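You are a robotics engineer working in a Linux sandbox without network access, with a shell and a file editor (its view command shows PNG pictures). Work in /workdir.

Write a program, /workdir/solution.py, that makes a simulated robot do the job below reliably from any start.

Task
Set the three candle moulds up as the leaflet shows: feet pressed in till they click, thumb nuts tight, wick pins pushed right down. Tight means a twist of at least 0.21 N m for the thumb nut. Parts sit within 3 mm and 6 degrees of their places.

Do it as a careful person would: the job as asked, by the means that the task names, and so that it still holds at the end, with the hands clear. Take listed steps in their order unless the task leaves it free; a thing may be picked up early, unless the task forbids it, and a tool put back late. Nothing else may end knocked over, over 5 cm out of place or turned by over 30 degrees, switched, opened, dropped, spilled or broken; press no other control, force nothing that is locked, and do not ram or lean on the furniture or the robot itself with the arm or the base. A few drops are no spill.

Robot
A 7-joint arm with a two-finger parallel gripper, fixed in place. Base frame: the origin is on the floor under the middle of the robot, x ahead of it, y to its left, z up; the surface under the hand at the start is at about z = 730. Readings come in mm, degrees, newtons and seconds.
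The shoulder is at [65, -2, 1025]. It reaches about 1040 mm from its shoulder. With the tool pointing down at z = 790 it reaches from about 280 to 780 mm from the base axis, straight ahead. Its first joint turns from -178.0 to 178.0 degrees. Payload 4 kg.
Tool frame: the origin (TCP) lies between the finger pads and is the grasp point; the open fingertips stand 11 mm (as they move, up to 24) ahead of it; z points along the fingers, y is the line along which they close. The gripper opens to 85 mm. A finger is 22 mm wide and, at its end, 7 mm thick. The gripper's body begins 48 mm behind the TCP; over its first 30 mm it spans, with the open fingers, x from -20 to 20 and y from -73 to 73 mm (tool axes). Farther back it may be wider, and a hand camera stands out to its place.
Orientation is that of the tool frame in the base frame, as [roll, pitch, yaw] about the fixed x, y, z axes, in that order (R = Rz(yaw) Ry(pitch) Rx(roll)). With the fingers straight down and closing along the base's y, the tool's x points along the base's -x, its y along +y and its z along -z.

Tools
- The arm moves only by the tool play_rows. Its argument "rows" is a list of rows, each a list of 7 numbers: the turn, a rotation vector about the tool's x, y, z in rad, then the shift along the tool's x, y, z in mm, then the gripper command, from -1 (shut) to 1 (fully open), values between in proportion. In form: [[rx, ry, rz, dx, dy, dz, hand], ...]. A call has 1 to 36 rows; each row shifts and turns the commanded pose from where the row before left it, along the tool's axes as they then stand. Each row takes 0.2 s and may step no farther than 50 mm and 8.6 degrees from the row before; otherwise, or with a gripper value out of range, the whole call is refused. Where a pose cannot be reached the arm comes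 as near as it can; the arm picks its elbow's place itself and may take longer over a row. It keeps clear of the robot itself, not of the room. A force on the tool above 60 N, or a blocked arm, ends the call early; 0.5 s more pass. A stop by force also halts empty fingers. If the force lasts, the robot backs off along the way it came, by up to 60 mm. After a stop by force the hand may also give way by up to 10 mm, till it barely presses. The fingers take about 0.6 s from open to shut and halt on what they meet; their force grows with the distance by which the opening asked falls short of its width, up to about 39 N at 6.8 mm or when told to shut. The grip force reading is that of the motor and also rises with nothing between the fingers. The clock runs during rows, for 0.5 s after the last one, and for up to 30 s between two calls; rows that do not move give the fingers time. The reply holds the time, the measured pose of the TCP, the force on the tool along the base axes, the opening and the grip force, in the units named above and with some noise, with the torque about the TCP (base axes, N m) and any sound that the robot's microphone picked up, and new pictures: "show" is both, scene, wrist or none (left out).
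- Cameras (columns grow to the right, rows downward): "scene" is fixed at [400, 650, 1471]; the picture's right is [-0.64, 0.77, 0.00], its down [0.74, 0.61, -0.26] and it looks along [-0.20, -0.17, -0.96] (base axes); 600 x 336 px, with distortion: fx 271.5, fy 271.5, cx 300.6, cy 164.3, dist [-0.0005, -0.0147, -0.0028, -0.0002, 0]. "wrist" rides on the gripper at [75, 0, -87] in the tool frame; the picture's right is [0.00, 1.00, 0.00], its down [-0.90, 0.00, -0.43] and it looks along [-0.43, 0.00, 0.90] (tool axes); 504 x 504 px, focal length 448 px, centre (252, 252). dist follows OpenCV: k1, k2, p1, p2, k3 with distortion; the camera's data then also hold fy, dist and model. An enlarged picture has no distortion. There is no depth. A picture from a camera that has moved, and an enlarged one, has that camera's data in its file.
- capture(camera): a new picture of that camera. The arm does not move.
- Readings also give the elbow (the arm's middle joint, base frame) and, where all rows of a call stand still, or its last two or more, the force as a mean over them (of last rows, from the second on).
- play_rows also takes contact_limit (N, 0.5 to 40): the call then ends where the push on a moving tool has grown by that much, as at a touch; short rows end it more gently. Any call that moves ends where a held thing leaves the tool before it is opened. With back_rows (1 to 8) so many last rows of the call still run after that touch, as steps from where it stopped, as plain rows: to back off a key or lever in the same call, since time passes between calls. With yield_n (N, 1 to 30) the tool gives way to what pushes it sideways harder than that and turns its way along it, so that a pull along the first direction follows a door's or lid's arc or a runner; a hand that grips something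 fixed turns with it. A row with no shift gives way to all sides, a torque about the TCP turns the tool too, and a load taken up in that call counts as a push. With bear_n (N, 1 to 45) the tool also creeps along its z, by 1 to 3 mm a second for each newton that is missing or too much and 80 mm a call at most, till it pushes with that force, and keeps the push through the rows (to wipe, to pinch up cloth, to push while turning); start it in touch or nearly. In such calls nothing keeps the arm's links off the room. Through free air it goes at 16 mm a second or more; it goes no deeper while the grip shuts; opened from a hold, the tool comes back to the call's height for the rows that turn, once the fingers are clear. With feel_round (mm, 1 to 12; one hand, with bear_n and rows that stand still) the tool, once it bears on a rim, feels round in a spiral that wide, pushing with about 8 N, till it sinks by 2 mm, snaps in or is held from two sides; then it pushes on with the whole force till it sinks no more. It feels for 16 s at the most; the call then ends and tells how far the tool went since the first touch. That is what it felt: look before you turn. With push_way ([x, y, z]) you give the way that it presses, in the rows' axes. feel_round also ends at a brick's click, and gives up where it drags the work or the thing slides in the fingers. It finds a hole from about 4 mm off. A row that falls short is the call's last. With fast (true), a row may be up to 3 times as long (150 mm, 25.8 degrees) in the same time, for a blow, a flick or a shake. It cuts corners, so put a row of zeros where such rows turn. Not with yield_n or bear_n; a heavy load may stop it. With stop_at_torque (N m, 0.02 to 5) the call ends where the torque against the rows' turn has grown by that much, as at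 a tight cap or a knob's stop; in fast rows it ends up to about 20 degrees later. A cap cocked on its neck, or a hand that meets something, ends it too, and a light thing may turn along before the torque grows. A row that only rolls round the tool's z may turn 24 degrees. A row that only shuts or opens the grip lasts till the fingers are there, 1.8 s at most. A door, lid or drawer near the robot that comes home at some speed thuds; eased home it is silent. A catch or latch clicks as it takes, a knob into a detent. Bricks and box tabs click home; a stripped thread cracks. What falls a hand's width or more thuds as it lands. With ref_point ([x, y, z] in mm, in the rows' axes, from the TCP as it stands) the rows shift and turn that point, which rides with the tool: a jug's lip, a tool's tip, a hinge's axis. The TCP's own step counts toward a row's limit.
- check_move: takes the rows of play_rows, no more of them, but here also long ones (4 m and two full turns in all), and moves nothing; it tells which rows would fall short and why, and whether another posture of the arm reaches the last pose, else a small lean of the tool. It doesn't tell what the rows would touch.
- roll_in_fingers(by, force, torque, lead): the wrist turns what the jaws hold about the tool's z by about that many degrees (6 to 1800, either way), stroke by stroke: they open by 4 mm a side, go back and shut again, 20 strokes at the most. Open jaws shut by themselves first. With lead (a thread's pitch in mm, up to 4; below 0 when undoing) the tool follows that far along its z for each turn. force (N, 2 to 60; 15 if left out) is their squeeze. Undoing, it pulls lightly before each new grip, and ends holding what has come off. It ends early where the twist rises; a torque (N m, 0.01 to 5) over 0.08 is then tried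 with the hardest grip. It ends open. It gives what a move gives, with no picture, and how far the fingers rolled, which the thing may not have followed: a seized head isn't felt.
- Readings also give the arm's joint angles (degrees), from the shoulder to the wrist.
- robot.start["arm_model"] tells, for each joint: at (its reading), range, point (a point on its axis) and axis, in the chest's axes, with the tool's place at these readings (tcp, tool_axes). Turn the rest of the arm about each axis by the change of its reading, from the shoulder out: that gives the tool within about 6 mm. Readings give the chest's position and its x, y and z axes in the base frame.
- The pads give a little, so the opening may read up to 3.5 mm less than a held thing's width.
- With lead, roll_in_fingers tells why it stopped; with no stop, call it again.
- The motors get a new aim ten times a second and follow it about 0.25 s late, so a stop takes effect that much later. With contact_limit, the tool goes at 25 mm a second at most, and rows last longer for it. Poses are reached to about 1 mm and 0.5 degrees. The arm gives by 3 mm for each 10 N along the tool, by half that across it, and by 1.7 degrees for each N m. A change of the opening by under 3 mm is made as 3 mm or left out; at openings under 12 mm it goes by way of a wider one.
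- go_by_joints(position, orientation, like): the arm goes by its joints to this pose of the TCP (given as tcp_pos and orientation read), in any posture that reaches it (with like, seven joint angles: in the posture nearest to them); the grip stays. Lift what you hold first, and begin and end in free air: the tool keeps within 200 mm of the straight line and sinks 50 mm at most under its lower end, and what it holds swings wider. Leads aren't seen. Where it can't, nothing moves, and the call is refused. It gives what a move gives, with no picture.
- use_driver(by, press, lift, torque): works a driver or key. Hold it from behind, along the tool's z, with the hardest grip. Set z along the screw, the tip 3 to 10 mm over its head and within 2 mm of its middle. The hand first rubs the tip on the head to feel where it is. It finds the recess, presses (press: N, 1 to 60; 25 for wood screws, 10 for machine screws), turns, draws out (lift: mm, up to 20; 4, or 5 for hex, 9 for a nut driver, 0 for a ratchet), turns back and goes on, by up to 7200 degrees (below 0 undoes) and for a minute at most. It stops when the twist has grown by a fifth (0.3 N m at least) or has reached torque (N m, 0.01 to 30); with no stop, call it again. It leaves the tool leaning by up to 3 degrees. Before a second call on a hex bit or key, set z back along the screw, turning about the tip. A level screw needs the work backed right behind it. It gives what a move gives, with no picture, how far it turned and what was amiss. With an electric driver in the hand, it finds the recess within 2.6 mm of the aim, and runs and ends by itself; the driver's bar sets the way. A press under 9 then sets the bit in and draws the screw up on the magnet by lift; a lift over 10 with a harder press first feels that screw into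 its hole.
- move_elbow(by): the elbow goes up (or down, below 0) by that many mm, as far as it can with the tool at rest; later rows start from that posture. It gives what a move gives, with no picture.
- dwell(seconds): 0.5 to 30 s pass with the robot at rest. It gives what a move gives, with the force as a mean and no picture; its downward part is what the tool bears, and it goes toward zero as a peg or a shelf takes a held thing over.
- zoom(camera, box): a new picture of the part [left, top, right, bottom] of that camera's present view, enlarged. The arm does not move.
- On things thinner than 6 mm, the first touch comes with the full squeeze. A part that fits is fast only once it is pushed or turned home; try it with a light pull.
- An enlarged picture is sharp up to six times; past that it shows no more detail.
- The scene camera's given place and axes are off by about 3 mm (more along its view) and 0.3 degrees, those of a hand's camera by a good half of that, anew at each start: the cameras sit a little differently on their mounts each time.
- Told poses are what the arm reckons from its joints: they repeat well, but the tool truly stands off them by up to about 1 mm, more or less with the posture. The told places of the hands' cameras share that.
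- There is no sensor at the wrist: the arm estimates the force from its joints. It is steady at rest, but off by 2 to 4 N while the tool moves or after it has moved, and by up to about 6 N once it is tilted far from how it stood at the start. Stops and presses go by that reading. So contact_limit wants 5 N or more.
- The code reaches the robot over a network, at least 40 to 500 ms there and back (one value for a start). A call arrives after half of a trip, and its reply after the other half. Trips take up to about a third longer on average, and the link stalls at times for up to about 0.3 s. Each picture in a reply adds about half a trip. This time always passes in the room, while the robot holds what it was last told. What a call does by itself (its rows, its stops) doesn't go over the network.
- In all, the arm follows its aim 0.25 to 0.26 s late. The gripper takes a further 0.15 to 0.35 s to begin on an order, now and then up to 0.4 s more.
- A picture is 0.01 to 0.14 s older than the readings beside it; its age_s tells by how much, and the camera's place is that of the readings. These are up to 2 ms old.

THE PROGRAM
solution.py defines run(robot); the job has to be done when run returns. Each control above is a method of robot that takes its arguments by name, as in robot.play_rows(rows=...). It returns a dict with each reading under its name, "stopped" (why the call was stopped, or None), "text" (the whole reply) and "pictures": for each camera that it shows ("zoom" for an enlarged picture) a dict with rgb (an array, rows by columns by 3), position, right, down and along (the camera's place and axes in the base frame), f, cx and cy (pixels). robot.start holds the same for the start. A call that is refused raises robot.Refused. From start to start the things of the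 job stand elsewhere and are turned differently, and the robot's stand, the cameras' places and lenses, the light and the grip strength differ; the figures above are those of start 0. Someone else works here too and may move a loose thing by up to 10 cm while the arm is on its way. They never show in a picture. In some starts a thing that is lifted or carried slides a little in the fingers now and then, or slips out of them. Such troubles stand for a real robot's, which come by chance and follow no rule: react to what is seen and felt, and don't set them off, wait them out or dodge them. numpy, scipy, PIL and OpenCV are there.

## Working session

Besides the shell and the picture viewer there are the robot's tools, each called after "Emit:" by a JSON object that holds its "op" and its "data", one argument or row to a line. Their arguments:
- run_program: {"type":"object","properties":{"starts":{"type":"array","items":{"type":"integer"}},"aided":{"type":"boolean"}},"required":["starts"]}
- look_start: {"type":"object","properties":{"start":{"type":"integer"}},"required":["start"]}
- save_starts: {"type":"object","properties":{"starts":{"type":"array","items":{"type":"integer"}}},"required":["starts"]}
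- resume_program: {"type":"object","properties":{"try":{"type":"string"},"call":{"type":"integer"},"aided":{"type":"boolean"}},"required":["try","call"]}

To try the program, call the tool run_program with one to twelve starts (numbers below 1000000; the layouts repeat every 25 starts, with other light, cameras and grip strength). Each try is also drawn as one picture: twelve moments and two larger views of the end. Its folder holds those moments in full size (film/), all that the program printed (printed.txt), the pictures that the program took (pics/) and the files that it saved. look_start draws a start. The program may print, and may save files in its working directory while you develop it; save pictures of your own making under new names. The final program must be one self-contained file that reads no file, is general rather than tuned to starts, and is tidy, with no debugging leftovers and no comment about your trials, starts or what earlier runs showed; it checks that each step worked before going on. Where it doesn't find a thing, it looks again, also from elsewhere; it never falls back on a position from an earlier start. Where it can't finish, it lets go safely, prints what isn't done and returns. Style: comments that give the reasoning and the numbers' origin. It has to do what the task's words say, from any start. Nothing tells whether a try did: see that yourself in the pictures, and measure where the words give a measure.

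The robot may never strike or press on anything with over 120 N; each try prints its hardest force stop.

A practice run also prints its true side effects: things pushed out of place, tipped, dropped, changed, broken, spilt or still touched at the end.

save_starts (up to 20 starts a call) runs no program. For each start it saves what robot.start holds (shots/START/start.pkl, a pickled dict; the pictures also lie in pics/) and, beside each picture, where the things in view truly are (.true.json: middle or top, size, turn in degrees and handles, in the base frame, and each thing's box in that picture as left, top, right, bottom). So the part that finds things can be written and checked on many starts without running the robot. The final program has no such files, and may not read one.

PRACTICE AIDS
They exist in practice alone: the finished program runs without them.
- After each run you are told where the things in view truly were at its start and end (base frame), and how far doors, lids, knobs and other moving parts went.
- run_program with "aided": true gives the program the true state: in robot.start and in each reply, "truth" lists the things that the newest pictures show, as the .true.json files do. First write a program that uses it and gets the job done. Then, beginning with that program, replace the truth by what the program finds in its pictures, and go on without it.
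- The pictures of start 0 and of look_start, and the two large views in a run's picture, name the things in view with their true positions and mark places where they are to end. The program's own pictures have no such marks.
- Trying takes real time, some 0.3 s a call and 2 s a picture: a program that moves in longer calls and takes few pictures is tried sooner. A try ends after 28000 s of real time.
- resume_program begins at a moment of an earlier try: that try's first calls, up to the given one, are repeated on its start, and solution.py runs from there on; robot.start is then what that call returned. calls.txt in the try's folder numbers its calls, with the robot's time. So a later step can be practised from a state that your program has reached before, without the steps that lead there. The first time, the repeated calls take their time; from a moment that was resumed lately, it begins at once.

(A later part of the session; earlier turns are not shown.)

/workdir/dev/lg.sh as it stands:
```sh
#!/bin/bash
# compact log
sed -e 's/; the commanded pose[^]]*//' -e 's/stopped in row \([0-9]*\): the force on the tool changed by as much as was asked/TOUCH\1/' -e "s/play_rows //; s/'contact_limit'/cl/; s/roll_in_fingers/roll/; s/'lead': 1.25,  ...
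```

```bash
cd /workdir && ls && wc -l src/*.py && cat dev/build.sh && dev/lg.sh 061_start509 200 | tail -80
```

```text
dev
pics
runs
shots
solution.py
src
start0
survey.py
tmp
   253 src/a_shapes.py
   201 src/b_vision.py
   276 src/c_arm.py
   395 src/d_scene.py
   378 src/e_search.py
   621 src/f_job.py
  2124 total
#!/bin/bash
# dev/build.sh [extra files]  -> solution.py
cd /workdir; cat src/*.py "$@" > solution.py; python -c "compile(open('solution.py').read(),'s','exec')"
 273 518 !! TROUBLE Trouble(the thumb nut slipped out) check:1527 < _dropping:2248 < hover:1789 < put_in:1855 < install:1939 < finish:2078 < attend_to:2062
 280 529 find thumb nut 2 [(0.62, [253, 520, 763], 0), (0.59, [253, 520, 763], 0), (0.55, [393, 378, 755], 88), (0.55, [393, 378, 755], 88)] 4s [v40, v41]
 280 529 grasp (0.0, 0.0, 0.0, 0.0, 0.0) direct lean 0
 283 541 gate thumb nut 0.16 moved [0.1 0.5 0. ] tilt 0.0 v42
 287 549 find thumb nut 2 [(0.56, [252, 524, 747], 0), (0.56, [252, 524, 747], 0), (0.56, [252, 524, 747], 0), (0.55, [252, 524, 747], 0)] 2s [v43, v44]
 287 549 !! TROUBLE Cornered(there is no room to take the thumb nut) choose:1735 < take:1744 < install:1933 < finish:2078 < attend_to:2062
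 292 577 find thumb nut 2 [(0.53, [252, 524, 747], 0), (0.52, [252, 524, 747], 0), (0.5, [252, 524, 747], 0), (0.5, [252, 524, 747], 0)] 2s [v45, v46]
 292 577 !! TROUBLE Cornered(there is no room to take the thumb nut) choose:1735 < take:1744 < install:1933 < finish:2078 < attend_to:2062
 309 627 find thumb nut 8 [(0.58, [252, 524, 747], 0), (0.58, [252, 524, 747], 0), (0.58, [252, 524, 747], 0), (0.57, [252, 524, 747], 0)] 5s 
 313 640 find thumb nut 2 [(0.45, [582, 838, 747], 66), (0.37, [553, 765, 745], 68), (0.37, [553, 765, 746], 68), (0.31, [600, 815, 745], 92)] 4s [v47, v48]
 317 654 find thumb nut 2 [(0.36, [700, 120, 744], 87), (0.31, [677, 88, 743], 87), (0.3, [666, 116, 743], 28), (0.3, [661, 117, 741], 42)] 2s [v49, v50]
 321 664 find thumb nut 2 [(0.43, [684, 713, 745], 78), (0.42, [738, 780, 745], 111), (0.4, [736, 741, 747], 90), (0.4, [736, 741, 747], 90)] 4s [v51, v52]
 337 698 find thumb nut 8 [(0.57, [252, 524, 747], 0), (0.57, [252, 524, 747], 0), (0.57, [252, 524, 747], 0), (0.57, [252, 524, 747], 0)] 6s 
 341 710 find thumb nut 2 [(0.46, [685, 768, 749], 122), (0.46, [690, 714, 746], 100), (0.41, [669, 714, 747], 103), (0.34, [690, 716, 736], 103)] 3s [v53, v54]
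 345 720 find thumb nut 2 [(0.51, [564, 850, 747], 64), (0.45, [556, 853, 746], 65), (0.34, [517, 804, 750], 77), (0.33, [559, 818, 745], 86)] 4s [v55, v56]
 349 733 find thumb nut 2 [(0.36, [700, 121, 744], 90), (0.35, [661, 103, 744], 95), (0.35, [661, 112, 741], 45), (0.33, [665, 114, 742], 58)] 3s [v57, v58]
 349 733 !! TROUBLE Cornered(there is no room to take the thumb nut) choose:1735 < take:1744 < install:1933 < finish:2078 < attend_to:2062
 354 750 find thumb nut 2 [(0.46, [564, 848, 747], 66), (0.34, [588, 723, 744], 92), (0.29, [556, 811, 738], 0), (0.29, [592, 732, 738], 0)] 3s [v59, v60]
 370 783 find thumb nut 8 [(0.59, [252, 524, 747], 0), (0.59, [252, 524, 747], 0), (0.59, [252, 524, 747], 0), (0.59, [252, 524, 747], 0)] 8s 
 374 796 find thumb nut 2 [(0.57, [600, 717, 744], 74), (0.45, [564, 849, 747], 65), (0.44, [598, 717, 741], 76), (0.41, [564, 723, 745], 85)] 3s [v61, v62]
 378 808 find thumb nut 2 [(0.35, [446, 249, 858], 19), (0.35, [477, 248, 770], 77), (0.33, [447, 249, 858], 10), (0.29, [481, 324, 791], 94)] 3s [v63, v64]
 382 820 find thumb nut 2 [(0.38, [660, 115, 741], 48), (0.38, [660, 115, 741], 48), (0.37, [660, 107, 745], 94), (0.32, [665, 129, 744], 82)] 3s [v65, v66]
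 386 832 find thumb nut 2 [(0.47, [695, 715, 745], 93), (0.43, [683, 714, 744], 78), (0.43, [732, 784, 750], 105), (0.43, [732, 784, 750], 105)] 4s [v67, v68]
 386 832 !! TROUBLE Cornered(there is no room to take the thumb nut) choose:1735 < take:1744 < install:1933 < finish:2078 < attend_to:2062
 391 848 find thumb nut 2 [(0.53, [569, 855, 741], 54), (0.51, [729, 785, 747], 61), (0.48, [599, 716, 744], 78), (0.42, [553, 717, 746], 68)] 4s [v69, v70]
 407 880 find thumb nut 8 [(0.66, [569, 856, 741], 55), (0.62, [252, 524, 747], 0), (0.61, [252, 524, 747], 0), (0.61, [252, 524, 747], 0)] 6s 
 411 893 find thumb nut 2 [(0.45, [676, 725, 746], 71), (0.45, [697, 781, 745], 66), (0.44, [686, 714, 742], 78), (0.43, [678, 716, 747], 89)] 3s [v71, v72]
 415 907 find thumb nut 2 [(0.42, [661, 106, 741], 50), (0.37, [700, 119, 744], 89), (0.35, [659, 104, 745], 97), (0.35, [659, 104, 745], 97)] 3s [v73, v74]
 415 907 == thumb nut [251.8 523.7 739. ] y3.6 t0.0 real 719s
 415 907 grasp (0.0, 0.0, 0.0, 0.0, 0.0) direct lean 0
 418 917 gate thumb nut 0.73 moved [ 0.6 -0. 0. ] tilt 0.0 v75
 424 926 took 28.7
 426 932 held [ 0.94 144. ] slid [ 0.4 0.2 -0.3] 0.6 [v76]
 430 936 held [ 0.93 144. ] slid [0. 0. 0.] 0.1 [v77]
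 434 941 glide miss [-0.43 -0.04 1.82] 0.4
 435 943 * {cl: 6} [449.6, 246.7, 896.7] F [-1.3, 0.3, 1.7] w 28.7 [TOUCH8]
 438 946 inspect 7.67 0.79 [-0.5 0.1 7.7] y179.4 t0.7 v78
 441 952 inspect 7.75 0.88 [-0.4 0.5 7.7] y-179.9 t0.4 v79
 445 958 glide miss [-0.29 -0.09 0.33] 0.34
 446 1008 * roll {by: 750.0, torque: 0.08, lead: 1.25} [448.9, 246.6, 896.2] F [-1.7, 0.0, 0.5] w 44.4 [fingers rolled: 750.0, strokes: 5]
 448 1011 turned 8 total 750 0.08 False
 451 1020 inspect 5.18 0.88 [-0.4 0.5 5.2] y150.3 t0.2 v80
 455 1025 glide miss [ 0.42 -0.8 -0.28] 0.23
 456 1077 * roll {by: 750.0, torque: 0.08, lead: 1.25} [449.7, 246.2, 893.9] F [-0.8, -1.5, -0.7] w 44.4 [fingers rolled: 750.0, strokes: 5]
 458 1079 turned 8 total 1500 0.08 False
 461 1088 inspect 2.53 0.9 [-0.4 0.4 2.5] y120.1 t0.4 v81
 465 1093 glide miss [0.1 0.45 0.56] 0.07
 466 1141 * roll {by: 602.4, torque: 0.08, lead: 1.25} [450.1, 246.1, 891.8] F [-2.3, 0.0, 0.1] w 44.4 [fingers rolled: 602.0, strokes: 5]
 468 1144 turned 8 total 2102 0.08 False
 471 1148 inspect 0.65 0.84 [-0.5 0.6 0.6] y-123.1 t0.5 v82
 471 1148 == thumb nut None real 916s
 487 1179 find thumb nut 8 [(0.56, [441, 248, 888], 6), (0.53, [440, 248, 887], 0), (0.49, [441, 248, 887], 0), (0.47, [393, 378, 755], 89)] 13s 
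 491 1194 find thumb nut 2 [(0.55, [449, 247, 871], 2), (0.54, [449, 247, 870], 1), (0.53, [449, 247, 871], 1), (0.53, [449, 247, 871], 2)] 5s [v83, v84]
 495 1206 find thumb nut 2 [(0.48, [587, 841, 739], 63), (0.47, [576, 842, 750], 64), (0.35, [588, 828, 743], 109), (0.34, [588, 833, 744], 114)] 10s [v85, v86]
 499 1221 find thumb nut 2 [(0.37, [665, 115, 742], 55), (0.36, [666, 121, 738], 0), (0.3, [672, 97, 738], 0), (0.3, [671, 98, 738], 0)] 3s [v87, v88]
 499 1221 !! TROUBLE Cornered(there is no room to take the thumb nut) choose:1735 < take:1744 < install:1933 < finish:2078 < attend_to:2062
 516 1283 find thumb nut 8 [(0.52, [441, 249, 887], 0), (0.48, [567, 399, 759], 94), (0.48, [567, 399, 759], 94), (0.46, [441, 249, 887], 0)] 16s 
 520 1297 find thumb nut 2 [(0.52, [578, 390, 746], 75), (0.51, [545, 362, 758], 89), (0.51, [545, 362, 758], 89), (0.46, [567, 389, 759], 93)] 11s [v89, v90]
 524 1308 find thumb nut 2 [(0.45, [576, 840, 752], 64), (0.35, [554, 766, 741], 66), (0.32, [522, 865, 745], 91), (0.3, [517, 802, 746], 93)] 8s [v91, v92]
 528 1320 find thumb nut 2 [(0.43, [673, 712, 749], 81), (0.42, [671, 717, 745], 90), (0.41, [691, 714, 741], 78), (0.41, [691, 714, 741], 78)] 8s [v93, v94]
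 532 1333 find thumb nut 2 [(0.43, [658, 113, 744], 92), (0.32, [702, 107, 744], 88), (0.32, [697, 97, 744], 90), (0.31, [664, 102, 741], 42)] 9s [v95, v96]
 536 1343 find thumb nut 2 [(0.59, [449, 247, 870], 1), (0.59, [449, 247, 870], 1), (0.58, [449, 247, 870], 2), (0.57, [449, 247, 870], 1)] 6s [v97, v98]
 536 1343 !! TROUBLE Cornered(there is no room to take the thumb nut) choose:1735 < take:1744 < install:1933 < finish:2078 < attend_to:2062
 541 1381 find thumb nut 2 [(0.57, [449, 247, 871], 2), (0.55, [449, 247, 871], 1), (0.51, [448, 247, 870], 5), (0.5, [448, 247, 871], 4)] 12s [v99, v100]
 541 1381 !! TROUBLE Cornered(there is no room to take the thumb nut) choose:1735 < take:1744 < install:1933 < finish:2078 < attend_to:2062
 546 1419 find thumb nut 2 [(0.44, [448, 247, 870], 2), (0.42, [448, 247, 870], 6), (0.42, [570, 326, 747], 180), (0.41, [448, 247, 870], 5)] 12s [v101, v102]
 562 1454 find thumb nut 8 [(0.54, [440, 248, 887], 0), (0.54, [441, 247, 887], 0), (0.48, [393, 377, 755], 91), (0.44, [440, 245, 889], 16)] 5s 
 566 1467 find thumb nut 2 [(0.44, [568, 385, 754], 91), (0.44, [568, 385, 754], 91), (0.34, [561, 353, 747], 0), (0.34, [561, 353, 747], 0)] 4s [v103, v104]
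 570 1478 find thumb nut 2 [(0.39, [464, 352, 769], 34), (0.37, [448, 247, 870], 4), (0.37, [449, 247, 870], 3), (0.37, [480, 328, 776], 96)] 8s [v105, v106]
 574 1490 find thumb nut 2 [(0.47, [587, 828, 745], 109), (0.35, [519, 815, 744], 90), (0.35, [589, 846, 744], 71), (0.35, [555, 766, 742], 68)] 4s [v107, v108]
 578 1504 find thumb nut 2 [(0.43, [660, 104, 745], 94), (0.34, [702, 117, 744], 89), (0.32, [665, 102, 741], 42), (0.32, [665, 102, 741], 42)] 5s [v109, v110]
 582 1512 find thumb nut 2 [(0.56, [449, 247, 870], 0), (0.54, [449, 247, 870], 1), (0.54, [449, 247, 870], 1), (0.53, [449, 247, 870], 1)] 10s [v111, v112]
 582 1512 !! TROUBLE Cornered(there is no room to take the thumb nut) choose:1735 < take:1744 < install:1933 < finish:2078 < attend_to:2062
 599 1573 find thumb nut 8 [(0.57, [482, 447, 767], 95), (0.5, [441, 249, 887], 0), (0.48, [441, 249, 887], 0), (0.48, [441, 249, 887], 0)] 7s 
 603 1589 find thumb nut 2 [(0.35, [665, 115, 745], 55), (0.35, [658, 111, 744], 88), (0.31, [676, 89, 745], 88), (0.3, [659, 104, 744], 94)] 4s [v113, v114]
 607 1600 find thumb nut 2 [(0.56, [577, 844, 746], 63), (0.56, [577, 844, 746], 63), (0.42, [593, 853, 749], 113), (0.4, [558, 817, 746], 113)] 7s [v115, v116]
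 611 1614 find thumb nut 2 [(0.59, [449, 247, 870], 0), (0.59, [449, 247, 871], 1), (0.59, [449, 247, 871], 1), (0.59, [449, 247, 871], 1)] 8s [v117, v118]
 615 1625 find thumb nut 2 [(0.5, [449, 247, 870], 1), (0.5, [449, 247, 870], 1), (0.48, [449, 246, 869], 4), (0.48, [449, 247, 869], 5)] 9s [v119, v120]
 615 1625 !! TROUBLE Cornered(there is no room to take the thumb nut) choose:1735 < take:1744 < install:1933 < finish:2078 < attend_to:2062
 620 1663 find thumb nut 2 [(0.52, [448, 247, 870], 3), (0.51, [448, 246, 869], 6), (0.5, [448, 247, 870], 1), (0.48, [448, 247, 870], 4)] 6s [v121, v122]
```

```bash
cd /workdir && cat src/e_search.py
```

```text
# ------------------------------------------------------------------------------------------------
# Finding things whose place isn't known
# ------------------------------------------------------------------------------------------------

def sweep(shape, T, views, shifts):
    """How well the edges' directions agree with the shape at T, for each of many shifts of it."""
    total, count = np.zeros(len(shifts)), np.zeros(len(shifts))
    for view in views:
        i, _, normals = outline(shape, T, view, clip=False)
        some = np.linspace(0, len(i) - 1, min(80, len(i))).astype(int)
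        R, (nx, ny) = view.camera[:3, :3], normals[some].T.astype(np.float32)
        q = (((apply(T, shape.points[i[some]]) - view.eye) @ R).astype(np.float32)
             + (shifts @ R).astype(np.float32)[:, None])
        at = q[..., :2] * (view.f / np.maximum(q[..., 2:], 1)) + view.centre.astype(np.float32)
        field = sample(view.directions(apply(T, shape.middle)), at)
        total += field[..., 0] @ (nx * nx - ny * ny) + field[..., 1] @ (2 * nx * ny)
        count += sample(view.clear, at).mean(axis=1)
    # Half a view's worth of misses is added, so that a scrap at a picture's edge can't win.
    return total / 80 / (count + 0.5)


def matches(shape, poses, views, spots, most, apart, weight=lambda T, spots: 1):
    """The best poses of the shape, among these poses round the origin shifted to these spots.

    The outline depends on where a thing is seen from, so it is drawn anew for each 120 mm square.
    """
    if not len(spots):
        return []
    scores, which = np.zeros(len(spots)), np.zeros(len(spots), int)
    squares = np.unique((spots[:, :2] - spots[:, :2].min(axis=0)) // 120, axis=0,
                        return_inverse=True)[1].ravel()
    for square in np.unique(squares):
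        i = np.flatnonzero(squares == square)
        middle = spots[i].mean(axis=0)
        seeing = [view for view in views if view.sees(spots[i]).any()]
        table = np.array([sweep(shape, shifted(T, middle), seeing, spots[i] - middle)
                          * weight(T, spots[i]) for T in poses])
        scores[i], which[i] = table.max(axis=0), table.argmax(axis=0)
    found = []
    while len(found) < most and scores.max() > 0:
        best = scores.argmax()
        found.append(shifted(poses[which[best]], spots[best]))
        scores[np.linalg.norm(spots - spots[best], axis=1) < apart] = 0
    return found


NUDGES = np.array(list(itertools.product(np.arange(-3, 3.1, 1.5), repeat=3)))


def climb(shape, T, views, about, axes=(0, 1, 2)):
    """Shifts a rough pose, and turns it about these of its axes, while the edges agree better.

    A fit alone may take a thin rim's inner edge for the outer one; this is too coarse for that.
    """
    best = 0
    for step in (7, 3.5):
        angle = np.degrees(step / shape.radius)
        spins = [EYE] + [turn(T[:3, axis], way * angle) for axis in axes for way in (-1, 1)]
        for _ in range(6):
            poses = [turned(T, R, apply(T, about)) for R in spins]
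            table = np.array([sweep(shape, A, views, NUDGES) for A in poses])
            if table.max() < best + 0.005:
                break
            spin, nudge = np.unravel_index(table.argmax(), table.shape)
            best, T = table.max(), shifted(poses[spin], NUDGES[nudge])
    return T


def slid(T, views):
    """The bridge's long edges fit anywhere along it. This finds where its holes and ends do too.

    One near view shows no end and can't tell one hole from the next, 75 mm on.
    """
    most = 105 if len(views) > 1 else 36
    return max((T @ pose([x, 0, 0]) for x in np.arange(-most, most + 1, 1.5)),
               key=lambda A: agreement(BRIDGE, A, views)[0])


WIDE, NARROW = (5, 4, 3, 3, 2, 2, 1.5, 1.5), (3, 2, 2, 1.5, 1, 1)    # a fit's reaches


def find_flat(shape, views, spots, yaws):
    """Looks for the plate or the board on these spots. Returns the best fit's merit and pose."""
    poses = [pose(axes=turn(2, yaw)) for yaw in yaws]
    found = [(0, None)]
    for T in matches(shape, poses, views, spots, 3, 20):
        for yaw in (0, 180):    # end for end they look nearly the same, so both ways are fitted
            A = climb(shape, T @ pose(axes=turn(2, yaw)), views, (0, 0, 0), axes=[2])
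            A = fit(shape, A, views, (8, 8, 3, 0.01, 0.01, 15), WIDE)
            share, count = agreement(shape, A, views)
            found.append((share * min(count / 350, 1), levelled(A, T[2, 3])))
    return max(found, key=first)


def calibrate(survey, close, plate):
    """The error of the camera's mount, and the plate's pose.

    close holds four views of the plate with the hand turned by quarters. Each alone puts the plate
    off its place by the mount's error, which turns with the hand; so their mean is a good start.
    """
    views, seeming = survey + close, []
    for view in views:
        view.camera = view.told
    for view in close:
        found = matches(PLATE, [pose(axes=plate[:3, :3])], [view], grid(plate, 14, 2), 1, 20)
        T = climb(PLATE, found[0] if found else plate, [view], (0, 0, 0), axes=[2])
        seeming.append(fit(PLATE, T, [view], (8, 8, 3, 0.01, 0.01, 5), WIDE))
    plate = levelled(np.mean(seeming, axis=0), BOARD_Z)
    mount = pose(np.mean([(plate - T)[:3, 3] @ view.told[:3, :3]
                          for T, view in zip(seeming, close)], axis=0))
    moved = np.r_[mount[:3, 3], 0, 0, 0]
    # The mount is off by about 2 mm and 0.2 degrees. The plate lies level, on the board.
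    prior = np.diag(1 / np.r_[[2.0] * 3, [0.004] * 3, 9, 9, 0.1, 1e-4, 1e-4, 0.1] ** 2)
    for reach in (3, 2, 2, 1.5, 1, 0.7, 0.7):
        above = plate[2, 3] - BOARD_Z
        matrix, vector = prior.copy(), -prior @ np.r_[moved, 0, 0, above, 0, 0, 0]
        for view in views:
            view.camera = view.told @ mount
            rows, misses, weights, _ = edge_equations(PLATE, plate, view, reach, plate[:3, 3])
            spin = rows[:, 3:] + np.cross(plate[:3, 3] - view.eye, rows[:, :3])
            R = view.camera[:3, :3]
            rows = np.c_[-rows[:, :3] @ R, -spin @ R, rows]
            matrix += rows.T @ (rows * weights[:, None])
            vector += rows.T @ (weights * misses)
        step = np.linalg.solve(matrix, vector)
        moved += step[:6]
        mount = mount @ pose(step[:3], cv2.Rodrigues(step[3:6])[0])
        plate = shifted(turned(plate, cv2.Rodrigues(step[9:])[0], plate[:3, 3]), step[6:9])
    return mount, plate


def lying(part, tilts, step):
    """Poses of a part that touch the level z = 0, with the place to hold it over the origin.

    From one to the next, no point of the part moves much farther than step.
    """
    shape, hold = part.shape, part.hold
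    coarse = np.degrees(step / np.linalg.norm(shape.cloud - hold, axis=1).max())
    spin = np.degrees(step / np.linalg.norm(shape.cloud[:, :2], axis=1).max())
    for tilt in tilts:
        rolls = np.arange(0, 360 / part.sides, spin)
        yaws = np.arange(0, 360, coarse / max(np.sin(np.radians(tilt)), 1e-3))
        if part.kind == "bridge":
            yaws, rolls = np.arange(0, 360 if tilt else 180, spin), [0]
        elif tilt == 90:    # on its side it lies on a face, and a tube has two like ends
            yaws, rolls = yaws[yaws < (180 if part.kind == "tube" else 360)], [0]
        for yaw, roll in itertools.product(yaws, rolls):
            yield rested(part, turn(2, yaw) @ turn(0, tilt) @ turn(2, roll))


def coloured(part, tint):
    """Which of these tints, taken against the board's grey, are the part's."""
    along, across = tint @ unit(part.tint), tint @ unit(part.tint[::-1] * [1, -1])
    return (along > 0.6 * np.linalg.norm(part.tint)) & (abs(across) < 0.55 * along)


def colour_share(part, view, scene):
    """A picture of how far each pixel's surroundings have the part's colour."""
    tint = view.tint - scene.grey
    if part.tint is None:   # metal is as grey as the board, but lighter or darker in most places
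        mask = (np.linalg.norm(tint, axis=2) < 0.3) & (abs(shade(view, scene) - 1) > 0.2)
        return cv2.GaussianBlur(mask.astype(np.float32), (0, 0), 12)
    mask = coloured(part, tint)
    if np.linalg.norm(part.tint) < 0.5:     # bright light washes a pale part's top out to white
        mask |= view.smooth.max(axis=2) > 245
    return cv2.GaussianBlur(mask.astype(np.float32), (0, 0), 3)


def usual_tint(views, points):
    return np.median(np.concatenate([pick_up(view.tint, view.project(points))[view.sees(points)]
                                     for view in views]), axis=0)


def shade(view, scene):
    """Where a pixel has the tint of the board or table behind it, its brightness against theirs."""
    if view.shade is None:
        rows, columns = np.indices(view.clear.shape)
        rays = np.dstack([columns - view.centre[0], rows - view.centre[1],
                          np.full(rows.shape, view.f)]) @ view.camera[:3, :3].T
        hits = view.eye + rays * (BOARD_Z - view.eye[2]) / rays[..., 2:]
        outside = (abs(apply(inverse(scene.board), hits)[..., :2]) - BOARD_HALF).max(axis=2)
        light, view.shade = view.smooth.sum(axis=2), np.full(rows.shape, np.inf)
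        for area, tint in ((outside < 6, scene.grey), (outside > -6, scene.table_tint)):
            alike = area & (np.linalg.norm(view.tint - tint, axis=2) < 0.17) & (view.clear > 0)
            if alike.any():
                view.shade[alike] = light[alike] / np.median(light[alike])
    return view.shade


def stands_out(points, views, scene):
    """The share of these points that don't look like bare ground: over half for a real part."""
    shades = np.concatenate([pick_up(shade(view, scene), view.project(points[view.sees(points)]))
                             for view in views])
    return ((shades < 0.75) | (shades > 1.3)).sum() / max(len(shades), 1)


def way_up(T, views):
    """A nut's rim fits the same edges either way up. It is upside down if its collar shows.

    Then half or more of the collar's edges agree; on a bare top, highlights give up to 0.3.
    """
    if abs(T[2, 2]) < 0.9:
        return T
    over = turned(T, T[:3, :3] @ DOWN @ T[:3, :3].T, apply(T, NUT_RIM * UP))
    down, up = sorted((T, over), key=lambda A: A[2, 2])
    down = fit(NUT, down, views, (2, 2, 1, 2, 2, 10), NARROW)
    return down if agreement(NUT_COLLAR, down, views)[0] > 0.4 else up


def fit_held_pin(expected, views, axes, head):
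    """Fits a pin that is held by its head. Returns the merit of the fit, and the pose.

    One camera hardly tells how far off so thin a thing is. But it only slides along itself, or
    swings round the line along which the fingers close (the second of these axes), so those poses
    are tried. Its tip matters most. The bridge's hole has the same outline, but is darker.
    """
    best, view, rod = (0, expected), views[-1], np.outer(range(5, 70, 5), UP)
    for angle, slide in itertools.product(sorted(np.arange(-15, 15.1, 1.5), key=abs), (0, -5)):
        T = shifted(turned(expected, turn(axes[:, 1], angle), apply(expected, head)),
                    slide * axes[:, 2])
        T = fit(PIN, T, views, (0.5, 0.5, 3, 1, 5, 0.01), axes=axes, about=head)
        light = pick_up(view.smooth, view.project(apply(T, rod))).sum(axis=1)
        tip = agreement(PIN_TIP, T, [view])[0] * (light[0] > 0.75 * np.median(light))
        best = max(best, (0.7 * agreement(PIN, T, views)[0] + 0.3 * tip - abs(angle) / 300, T),
                   key=first)
        if best[0] > 0.88:
            break
    return best


SURE, GOOD, LIKELY = 0.68, 0.6, 0.46    # merits of a fit


def measure(part, T, views, scene):
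    """Fits a loose part from the guess T. Returns the merit of the fit, and the pose.

    A right fit scores 0.6 to 0.95, or 0.5 for a lying tube, whose sides mirror the table. Straight
    edges of other things may score that much too, so the pose also has to make sense: it rests on
    something, is no other part's, and doesn't frame bare ground; one that lies on another thing
    may owe its score to that; and on its side, a part shows its colour in any light. A slight tilt
    is hard to tell from none, so the part counts as upright unless that fits worse.
    """
    shape = part.shape
    views = [view for view in views if view.sees(apply(T, [part.hold]))[0]]
    if not views:
        return 0, T
    others = cKDTree(np.concatenate([apply(A, other.cloud) for other, A in scene.things(part)]))
    twins = [apply(other.T, shape.middle) for other in scene.of_kind(part.kind)
             if other is not part and other.T is not None] + part.doubted

    def merit(T):
        share, count = agreement(shape, T, views)
        if part.kind == "pin":      # its rod alone fits end for end as well
            hits, shown = agreement(PIN_HEAD, T, views)
            share = min(share, hits * shown / (shown + 10) + 0.3)
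        cloud = apply(T, shape.cloud)
        lowest = (cloud[:, 2] - scene.ground(cloud)).min()
        floating = min(abs(lowest), others.query(cloud, distance_upper_bound=30)[0].min())
        middle = apply(T, shape.middle)
        taken = any(np.linalg.norm(middle - twin) < part.width / 2 for twin in twins)
        perched = cloud[:, 2].min() > BOARD_Z + 8 and T[2, 2] < 0.9
        pale = part.tint is not None and abs(T[2, 2]) < 0.9 and all(
            coloured(part, pick_up(view.tint, view.project(cloud)) - scene.grey).mean() < 0.1
            for view in views)
        return (share * count / (count + 20) - (max(floating, -lowest - SEAT_HIGH, 2.5) - 2.5) / 30
                - 0.2 * (taken + pale) - 0.1 * perched
                - max(0.35 - stands_out(cloud, views, scene), 0))

    def stood(T):
        T = turned(T, swing(T[:3, 2], UP * np.sign(T[2, 2])), apply(T, part.hold))
        floors = np.r_[scene.ground(T[None, :3, 3]), scene.tops(T[None, :3, 3], part)]
        drop = min(floors + shape.high[2] * (T[2, 2] < 0) - T[2, 3], key=abs)
        sight = np.mean([view.eye for view in views], axis=0) - apply(T, shape.middle)
        T = shifted(T, sight * drop / sight[2])     # this way it stays in its place in the picture
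        doubt = (8, 8, 0.01, 0.7, 0.7, 0.01) if part.kind == "pin" else FLAT    # pins have play
        return fit(shape, T, views, doubt, NARROW)

    def head_room(T):
        head = apply(T, [part.hold])
        return head[0, 2] - scene.ground(head)[0] - part.width / 2

    near = fit(shape, T, views, (2, 2, 1, 3, 3, 5), NARROW)
    far = fit(shape, climb(shape, T, views, part.hold), views, reaches=NARROW)
    near, far = (way_up(A, views) if part.kind == "nut" else
                 max((A @ end for end in part.ends), key=lambda A: A[2, 2]) for A in (near, far))
    # One view hardly tells a small part's tilt, so there the guess is given some credit.
    near, far = (merit(near), near), (merit(far), far)
    best = near if near[0] + 0.08 * (len(views) == 1) > far[0] else far
    level = [stood(A) for _, A in (near, far) if abs(A[2, 2]) > np.cos(np.radians(10))]
    if part.kind == "pin":      # so thin that its height is unsure; but a lying one's head is down
        level += [fit(shape, shifted(A, -head_room(A) * UP), views, (8, 8, 0.01, 3, 3, 15), NARROW,
                      about=part.hold) for _, A in (near, far) if abs(head_room(A)) < 4.5]
    if not level:
        return best
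    share, T = max([(merit(A), A) for A in level], key=first)
    if part.kind == "bridge" and LIKELY < share < 0.82:     # its long edges alone score up to 0.8
        along = stood(slid(T, views))
        share, T = max((share, T), (merit(along), along), key=first)
    return (max(share, best[0]), T) if share > min(best[0] - 0.12, SURE) else best


def find_part(part, views, scene, spots, guesses):
    """Looks for a part at these poses, then on these spots. Returns fits, the best first."""
    fits, leads = [measure(part, T, views, scene) for T in guesses], []
    if any(merit >= SURE for merit, _ in fits):
        return sorted(fits, key=first, reverse=True)
    spots = np.c_[spots[:, :2], scene.ground(spots)]
    taken = [apply(T, shape.cloud) for shape, T in scene.things(part) if shape is not HOLDER]
    free = cKDTree(np.concatenate(taken)[:, :2]).query(spots[:, :2])[0] > part.width / 3
    tops = np.c_[spots[:, :2], scene.tops(spots, part)]
    layers = spots[free], tops[~free | (tops[:, 2] > spots[:, 2])]  # on the ground, and on things
    shares = [colour_share(part, view, scene) for view in views]

    def colour(points):
        seen = np.array([view.sees(points) for view in views])
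        found = [pick_up(share, view.project(points)) for share, view in zip(shares, views)]
        return (seen * found).sum(axis=0) / np.maximum(seen.sum(axis=0), 1)

    def filled(T, spots):
        """A tube's highlights pass for its edges; so its colour has to show all along it, too."""
        if part.kind != "tube":
            return 1
        return np.mean([colour(spots + apply(T, height * UP)) for height in (10, 40, 70)], axis=0)

    def try_out(tilts, spots, most):
        poses = list(lying(part, tilts, 8))
        spots = spots[colour(spots + apply(poses[0], part.hold)) > 0.3]
        found = matches(part.shape, poses, views, spots, most, part.width * 0.8, filled)
        for rank, T in enumerate(found):
            leads.append((rank, apply(T, part.hold)))
            fits.append(measure(part, T, views, scene))
            if fits[-1][0] >= SURE:
                return True

    # Most parts stand upright or nearly so. Other ways to lie are tried only if none fits well.
    usual = [[0], [90]] if part.kind in ("tube", "pin") else [[0]]
    if not any(try_out(tilts, spots, 5) for spots in layers for tilts in usual):
        spots = np.concatenate(layers)
        for _, lead in sorted(leads, key=first)[:8]:
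            near = spots[np.linalg.norm((spots - lead)[:, :2], axis=1) < 25]
            if any(try_out(tilts, near, 1) for tilts in ([17], [45], [90], [180])):
                break
    return sorted(fits, key=first, reverse=True)


def find_clutter(views, scene):
    """Points round the space that other things may fill: all that no view has seen through.

    Views from above can't bound the height of wide things, so that is taken from what they are:
    cloths and tins stay under 65 mm, and the leaflet leans back from 15 mm behind the board.
    """
    u, v, h = np.meshgrid(*(np.arange(*span, 6.0) for span in ((-520, 560), (-170, 400), (6, 275))),
                          indexing="ij")
    filled = h < np.maximum(1.45 * (v - BOARD_HALF[1] - 15), 65)
    points = apply(scene.board, np.stack([u, v, h], axis=-1)[filled])
    empty = points[:, 2] < scene.ground(points, 4) + 4
    lowest_first = sorted(scene.things(), key=lambda thing: apply(thing[1], thing[0].middle)[2])
    for view in views:
        # How far each pixel sees: to the ground, or to one of the known things. Shadows are ground
        # too, but white paper or cloth is not.
        bare = np.float32(9999) * (shade(view, scene) < 1.35)
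        free = cv2.morphologyEx(bare, cv2.MORPH_OPEN, np.ones((5, 5)))
        for shape, T in lowest_first:
            for face in apply(T, shape.faces):
                corners = np.round(view.project(face)).astype(np.int32)
                depth = float(np.linalg.norm(face - view.eye, axis=1).max())
                cv2.fillConvexPoly(free, corners, depth)
                cv2.polylines(free, [corners], True, depth, 5)
        free = cv2.dilate(free, np.ones((3, 3))) * view.clear
        empty |= np.linalg.norm(points - view.eye, axis=1) < pick_up(free, view.project(points))
    known = cKDTree(np.concatenate([apply(T, shape.cloud) for shape, T in scene.things()]))
    empty |= known.query(points, distance_upper_bound=12)[0] < 12
    filled[filled] = ~empty
    solid = ndimage.binary_opening(filled, np.ones((2, 2, 1)))
    shell = solid & ~ndimage.binary_erosion(solid, border_value=1)
    return apply(scene.board, np.stack([u, v, h], axis=-1)[shell])
```

```bash
cd /workdir && cat src/f_job.py | sed -n 1,330p
```

```text
# ------------------------------------------------------------------------------------------------
# The job
# ------------------------------------------------------------------------------------------------

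TIGHT = 0.3     # N m. The task asks for 0.21; the fingers slip on a nut at about 0.45
NUT_BITE = 6.5  # the fingertips stay this far above a nut's underside: on its rim, not its collar


class Job:
    def __init__(self, robot):
        self.arm, self.scene = Arm(robot), Scene()
        self.held = self.in_hand = None     # the part in the fingers, and its pose in the tool
        self.origin = None                  # where that part lay
        self.tight = False
        self.surveys = itertools.count()

    # Moving and looking -------------------------------------------------------------------------

    def check(self):
        """Raises Trouble if the last move was stopped, or has lost the part."""
        if self.held and self.arm.width < self.held.width - 6:
            raise Trouble(f"the {self.held.name} slipped out")
        if self.arm.stopped:
            raise Trouble(self.arm.stopped)

    def travel(self, goal):
        """Goes to a pose by a free way. If the arm is in its own way, it is untangled first."""
        arm = self.arm
        load = self.held and (self.in_hand, self.held.box)
        for tangled in (arm.turned_over, True):
            if tangled:
                arm.untangle()
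            arm.follow(Room(self.scene, self.held).route(arm.tool, arm.roll, goal, arm.width, load))
            if "robot's body" not in str(arm.stopped):
                self.check()
                if distance(arm.tool, goal) < 10 and turn_between(arm.tool, goal) < 5:
                    return
        raise FellShort("the arm fell short")

    def look_down(self, point):
        with suppress(FellShort):   # a view from nearby will do
            self.travel(overview(point))
        return self.arm.look()

    def look_twice(self, point):
        """Two views from above, 170 mm apart, so that they tell heights as well."""
        aside = 85 * unit(np.cross(UP, point - SHOULDER))
        return [self.look_down(point + way * aside) for way in (-1, 1)]

    def behind_others(self, views, part):
        """The views, told what may hide this part in them."""
        for view in views:
            view.cover = np.r_[view.hand, self.scene.faces(part)]
        return views

    # Finding things -----------------------------------------------------------------------------

    def find_plate(self, leads):
        """Looks at these points in turn till the plate shows, then makes sure from right above."""
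        scene = self.scene
        for point in leads:
            for needed, half in ((0.38, 230), (0.6, 40)):
                views = [self.look_down(point)]
                merit, plate = find_flat(scene.assembly, views, grid(pose([*point[:2], BOARD_Z]),
                                                                    half, 6), range(0, 180, 4))
                if merit < needed:
                    break
                point = plate[:3, 3]
            else:
                return scene.move_plate(plate)
        raise Trouble("the base plate is not to be seen")

    def survey(self):
        """Views of the board and 130 mm round it, in which each spot shows at least twice.

        Every other survey goes the other way round, lest the arm's first joint wind up to its
        stop, and looks from other places.
        """
        again = next(self.surveys) % 2
        row = np.array([-300, -100, 110, 320]) + 45 * again
        path = [(x, -150 - 25 * again) for x in row] + [(x, 140 - 25 * again) for x in row[::-1]]
        return [self.look_down(apply(self.scene.plate, [x, y, 0]))
                for x, y in (reversed(path) if again else path)]

    def take_stock(self):
        """Finds the plate, the board, every part and other things, and calibrates the camera."""
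        arm, scene = self.arm, self.scene
        arm.rise()
        ahead = heading(arm.tool[:3, 3] - SHOULDER)
        self.find_plate([SHOULDER + turn(2, angle) @ [570, 0, 0] for angle in
                         sorted(range(-90, 70, 26), key=lambda angle: abs(angle - ahead))])
        views = self.survey()
        middle, close = scene.plate[:3, 3], []
        for twist in (135, 45, -45, -135):      # the fingertips pass 25 mm over the posts
            self.travel(pose(middle + (POST_TOP + 36) * UP,
                             turn(2, heading(middle - SHOULDER) + twist) @ DOWN))
            close.append(arm.look())
        # End for end, only the plate's outer seats differ. All these views together settle that.
        fits = []
        for yaw in (0, 180):
            mount, plate = calibrate(views, close, scene.plate @ pose(axes=turn(2, yaw)))
            fits.append((agreement(PLATE, plate, views + close)[0], mount, plate))
        share, arm.mount, plate = max(fits, key=first)
        if share < 0.7:     # it is nearly 0.9 when all is well
            raise Trouble("the views of the base plate don't agree")
        scene.plate = levelled(plate, BOARD_Z)
        for view in views:
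            view.camera = view.told @ arm.mount

        yaw = heading(plate[:3, 0])
        merit, board = find_flat(BOARD, views, grid(levelled(plate, TABLE_Z), 110, 5),
                                 yaw + np.arange(-12, 12.1, 1))
        if merit < 0.4:
            raise Trouble("the board is not to be seen")
        if board[:3, 1] @ (middle - SHOULDER) < 0:      # the holder is on the far side
            board = board @ pose(axes=turn(2, 180))
        scene.board, scene.holder = board, board @ pose(HOLDER_PLACE)
        points = grid(board, BOARD_HALF + 30, 10)
        scene.grey = usual_tint(views, points[scene.ground(points, -8) > TABLE_Z])
        scene.table_tint = usual_tint(views, points[scene.ground(points, 8) == TABLE_Z])
        self.find_parts(scene.parts, views)
        scene.clutter = find_clutter(views, scene)

    def find_parts(self, parts, views):
        """Finds these parts in a survey. The plain ones come first, and then can't mislead."""
        scene, unsure = self.scene, []
        spots = grid(scene.board @ pose([0, 40, 0]), BOARD_HALF + [160, 95], 4)
        for part in sorted(parts, key=lambda part: (part.tint is None, -part.sides)):
            views = self.behind_others(views, part)
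            fits = find_part(part, views, scene, spots, scene.haunts(part))
            if fits and fits[0][0] >= SURE:
                part.T = fits[0][1]
            else:
                unsure.append((part, [apply(T, part.hold) for _, T in fits]))
        for part, leads in unsure:
            others = cKDTree(scene.faces().mean(axis=1))
            leads = [point for i, point in enumerate(leads) if others.query(point)[0] > 22
                     and all(np.linalg.norm(point - earlier) > 50 for earlier in leads[:i])]
            self.find_near(part, leads[:6], 50)

    def find_near(self, part, points, half):
        """Looks closer round each of these points, till the part is found. Returns the merit."""
        best = LIKELY, None
        for point in points:
            views = self.behind_others(self.look_twice(point), part)
            best = max([best] + find_part(part, views, self.scene, grid(pose(point), half, 4),
                                          self.scene.haunts(part)), key=first)
            if best[0] >= SURE:
                break
        merit, part.T = best
        return merit

    def find_again(self, part, point):
        """A part has been moved, has slipped, or wasn't where it seemed to be.

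        Most often it is still near this point; so a fit within 30 mm of that needs less merit.
        """
        merit = 0 if point is None else self.find_near(part, [point], 140)
        if merit > LIKELY and np.linalg.norm(apply(part.T, part.hold) - point) < 30:
            merit += 0.08
        if merit < GOOD:
            self.find_parts([part], self.survey())
        if part.T is None:
            raise Trouble(f"the {part.name} is not to be seen")
        self.scene.claim(part)

    def find_elsewhere(self, part):
        """Searches for a part anew, and prefers other finds to the one that has led nowhere."""
        part.doubted, part.T = [apply(part.T, part.shape.middle)], None
        try:
            self.find_again(part, None)
        finally:
            part.doubted = []

    def measure_plate(self, views):
        """The plate is loose and creeps when it is touched, so it is measured before each use."""
        scene = self.scene
        share, plate = refit(scene.assembly, scene.plate, views,
                             lambda: [climb(scene.assembly, scene.plate, views, (0, 0, 0), [2])],
                             0.6, (3, 3, 0.5, 0.01, 0.01, 2))
        if share < 0.45:
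            raise PlateMoved("the base plate has moved")
        # A slight error in the camera's height is kept in the pose, as it holds for the parts too.
        scene.move_plate(levelled(plate, np.clip(plate[2, 3], BOARD_Z - 1.5, BOARD_Z + 1.5)))

    def measure_held(self, views):
        """A part turns to the pads as they shut, and may slide between them on the way."""
        arm, part = self.arm, self.held
        expected = arm.tool @ self.in_hand
        along, closing = expected[:3, 2], arm.tool[:3, 1]
        aside = unit(np.cross(closing, along))
        axes = np.c_[aside, np.cross(along, aside), along]

        def others():
            for slide in itertools.product([0, -4, 4], [0], range(-12, 7, 3)):
                yield shifted(expected, axes @ slide)
            yield climb(part.shape, expected, views, part.hold)
            if part.shape is BRIDGE:
                yield slid(expected, views)

        if part.kind == "pin":
            share, T = fit_held_pin(expected, views, axes, part.hold)
        else:
            doubt = (3, 0.5, 3, 1, 5, 0.01 if part.sides == ROUND else 3)
            share, T = refit(part.shape, expected, views, others, 0.8, doubt, axes=axes,
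                             about=part.hold)
        if share < 0.4:
            raise Trouble(f"the {part.name} doesn't show in the fingers")
        self.in_hand = inverse(arm.tool) @ part.like(T, arm.tool @ self.in_hand)
        for view in views:
            view.cover = np.r_[view.hand, apply(T, part.shape.faces)]

    # Taking and setting down --------------------------------------------------------------------

    def choose(self, part):
        """A grasp for the part, and poses to set it down in first, if that is better or needed."""
        room = Room(self.scene, part)
        rise = part.entry - part.rest + 20
        taking, setting, T, grasp = room.plan(part, self.scene.places(part), rise, True)
        cost, spots = taking + setting, None
        if cost > USUAL_COST[part.kind] + 5 + 10 * part.moves:
            for tilt in TILTS[part.kind]:
                free = room.free_spots(part, tilt)
                staged = room.plan(part, free, 20, False)
                if staged[0] + USUAL_COST[part.kind] + 4 < cost and staged[1] < np.inf:
                    cost, T, grasp, spots = 0, *staged[2:], free
                if cost < np.inf:
                    break
        if cost == np.inf:
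            raise Cornered(f"there is no room to take the {part.name}")
        part.T = T
        return grasp, spots

    def take(self, part):
        """Picks a part up. Returns the poses to stand it in, or None if it can go to its place."""
        arm, scene = self.arm, self.scene
        needed = 0.5
        for _ in range(5):
            grasp, spots = self.choose(part)
            part.failed.append(part.T @ grasp.T)
            arm.grip(grasp.width + PLAY)
            self.travel(backed(part.T @ grasp.T, GATE))
            merit, T = measure(part, part.T, self.behind_others([arm.look()], part), scene)
            if merit < needed:
                before = apply(part.T, part.hold)
                self.find_again(part, before)
                if np.linalg.norm(apply(part.T, part.hold) - before) < 3:
                    needed = 0.3    # it is there, but shows badly from so near
                part.failed.pop()
                continue
            part.T = part.like(T, part.T)
            goal = part.T @ grasp.T
            if (distance(backed(goal, GATE), arm.tool) < 15
                    and Room(scene, part).cost(goal, grasp.width, LIFT) < np.inf):
                break
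            part.failed.pop()
        else:
            raise Trouble(f"the {part.name} can't be made out")
        for by in (35, 22):
            arm.line(backed(goal, by))
        if not arm.line(goal, contact_limit=10):
            arm.shift((goal[:3, 3] - arm.tool[:3, 3]) * 0.7)
        elif distance(arm.tool, goal) < 3:      # the fingertips have met the board a little early
            arm.shift(2.5 * UP)
        self.check()
        arm.grip(0)
        if not -4.5 < arm.width - grasp.width < 3 and not -4.5 < arm.width - part.width < 3:
            raise Trouble(f"the fingers didn't get the {part.name}")
        self.held, self.in_hand, self.origin = part, inverse(grasp.T), part.T
        part.mishaps = 0
        arm.sounds.clear()
        arm.shift(LIFT * UP, step=10)
        self.check()
        part.failed.pop()
        return spots

    def hover(self, spots, rise):
        """Carries the held part to this height over the handiest of these poses. Returns that."""
        G = inverse(self.in_hand)
        room = Room(self.scene, self.held)
        spot = room.best_spot(G, max(self.arm.width, self.held.width), spots, rise - 12)[1]
        if spot is None:
            raise Trouble(f"there is no room to set the {self.held.name} down")
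        self.travel(from_course(within_reach(to_course(shifted(spot, rise * UP) @ G), LONGEST - 4)))
        return spot

    def let_go(self):
        arm, part = self.arm, self.held
        part.T, self.held = arm.tool @ self.in_hand, None
        arm.grip(max(arm.width, part.width) + PLAY)
        arm.retreat(GATE)

    def set_down(self, spots):
        """Sets the held part down in the handiest of these poses."""
        arm = self.arm
        spot = self.hover(spots, LIFT)
        self.measure_held([arm.look()])
        arm.line(shifted(spot, LIFT * UP) @ inverse(self.in_hand))
        arm.line(shifted(spot, 5 * UP) @ inverse(self.in_hand), contact_limit=12)
        self.check()
        arm.shift(-9 * UP, step=2, contact_limit=5)
        self.held.moves += 1
        self.let_go()

    def put_aside(self):
        """Sets the held part on a free spot or back where it lay, if there is room for that."""
        part = self.held
        with suppress(Trouble):
            free = Room(self.scene, part).free_spots(part, TILTS[part.kind][0])
            self.set_down(free + [self.origin])

    def push_out(self, part):
        """Pushes a part that the fingers can't get round into the open."""
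        arm = self.arm
        goal, way = Room(self.scene, part).plan_push(part)
        arm.grip(0)
        self.travel(backed(goal, GATE))
        for by in (35, 20, 10):
            arm.line(backed(goal, by))
        arm.line(backed(goal, -3), step=2, contact_limit=5)
        if distance(arm.tool, goal) < 5:
            arm.shift(way, step=10, contact_limit=10)
            part.T = shifted(part.T, (arm.tool - goal)[:3, 3] * [1, 1, 0])
            arm.shift(-4 * unit(way))
        arm.retreat(GATE)

    # Fitting parts ------------------------------------------------------------------------------
```

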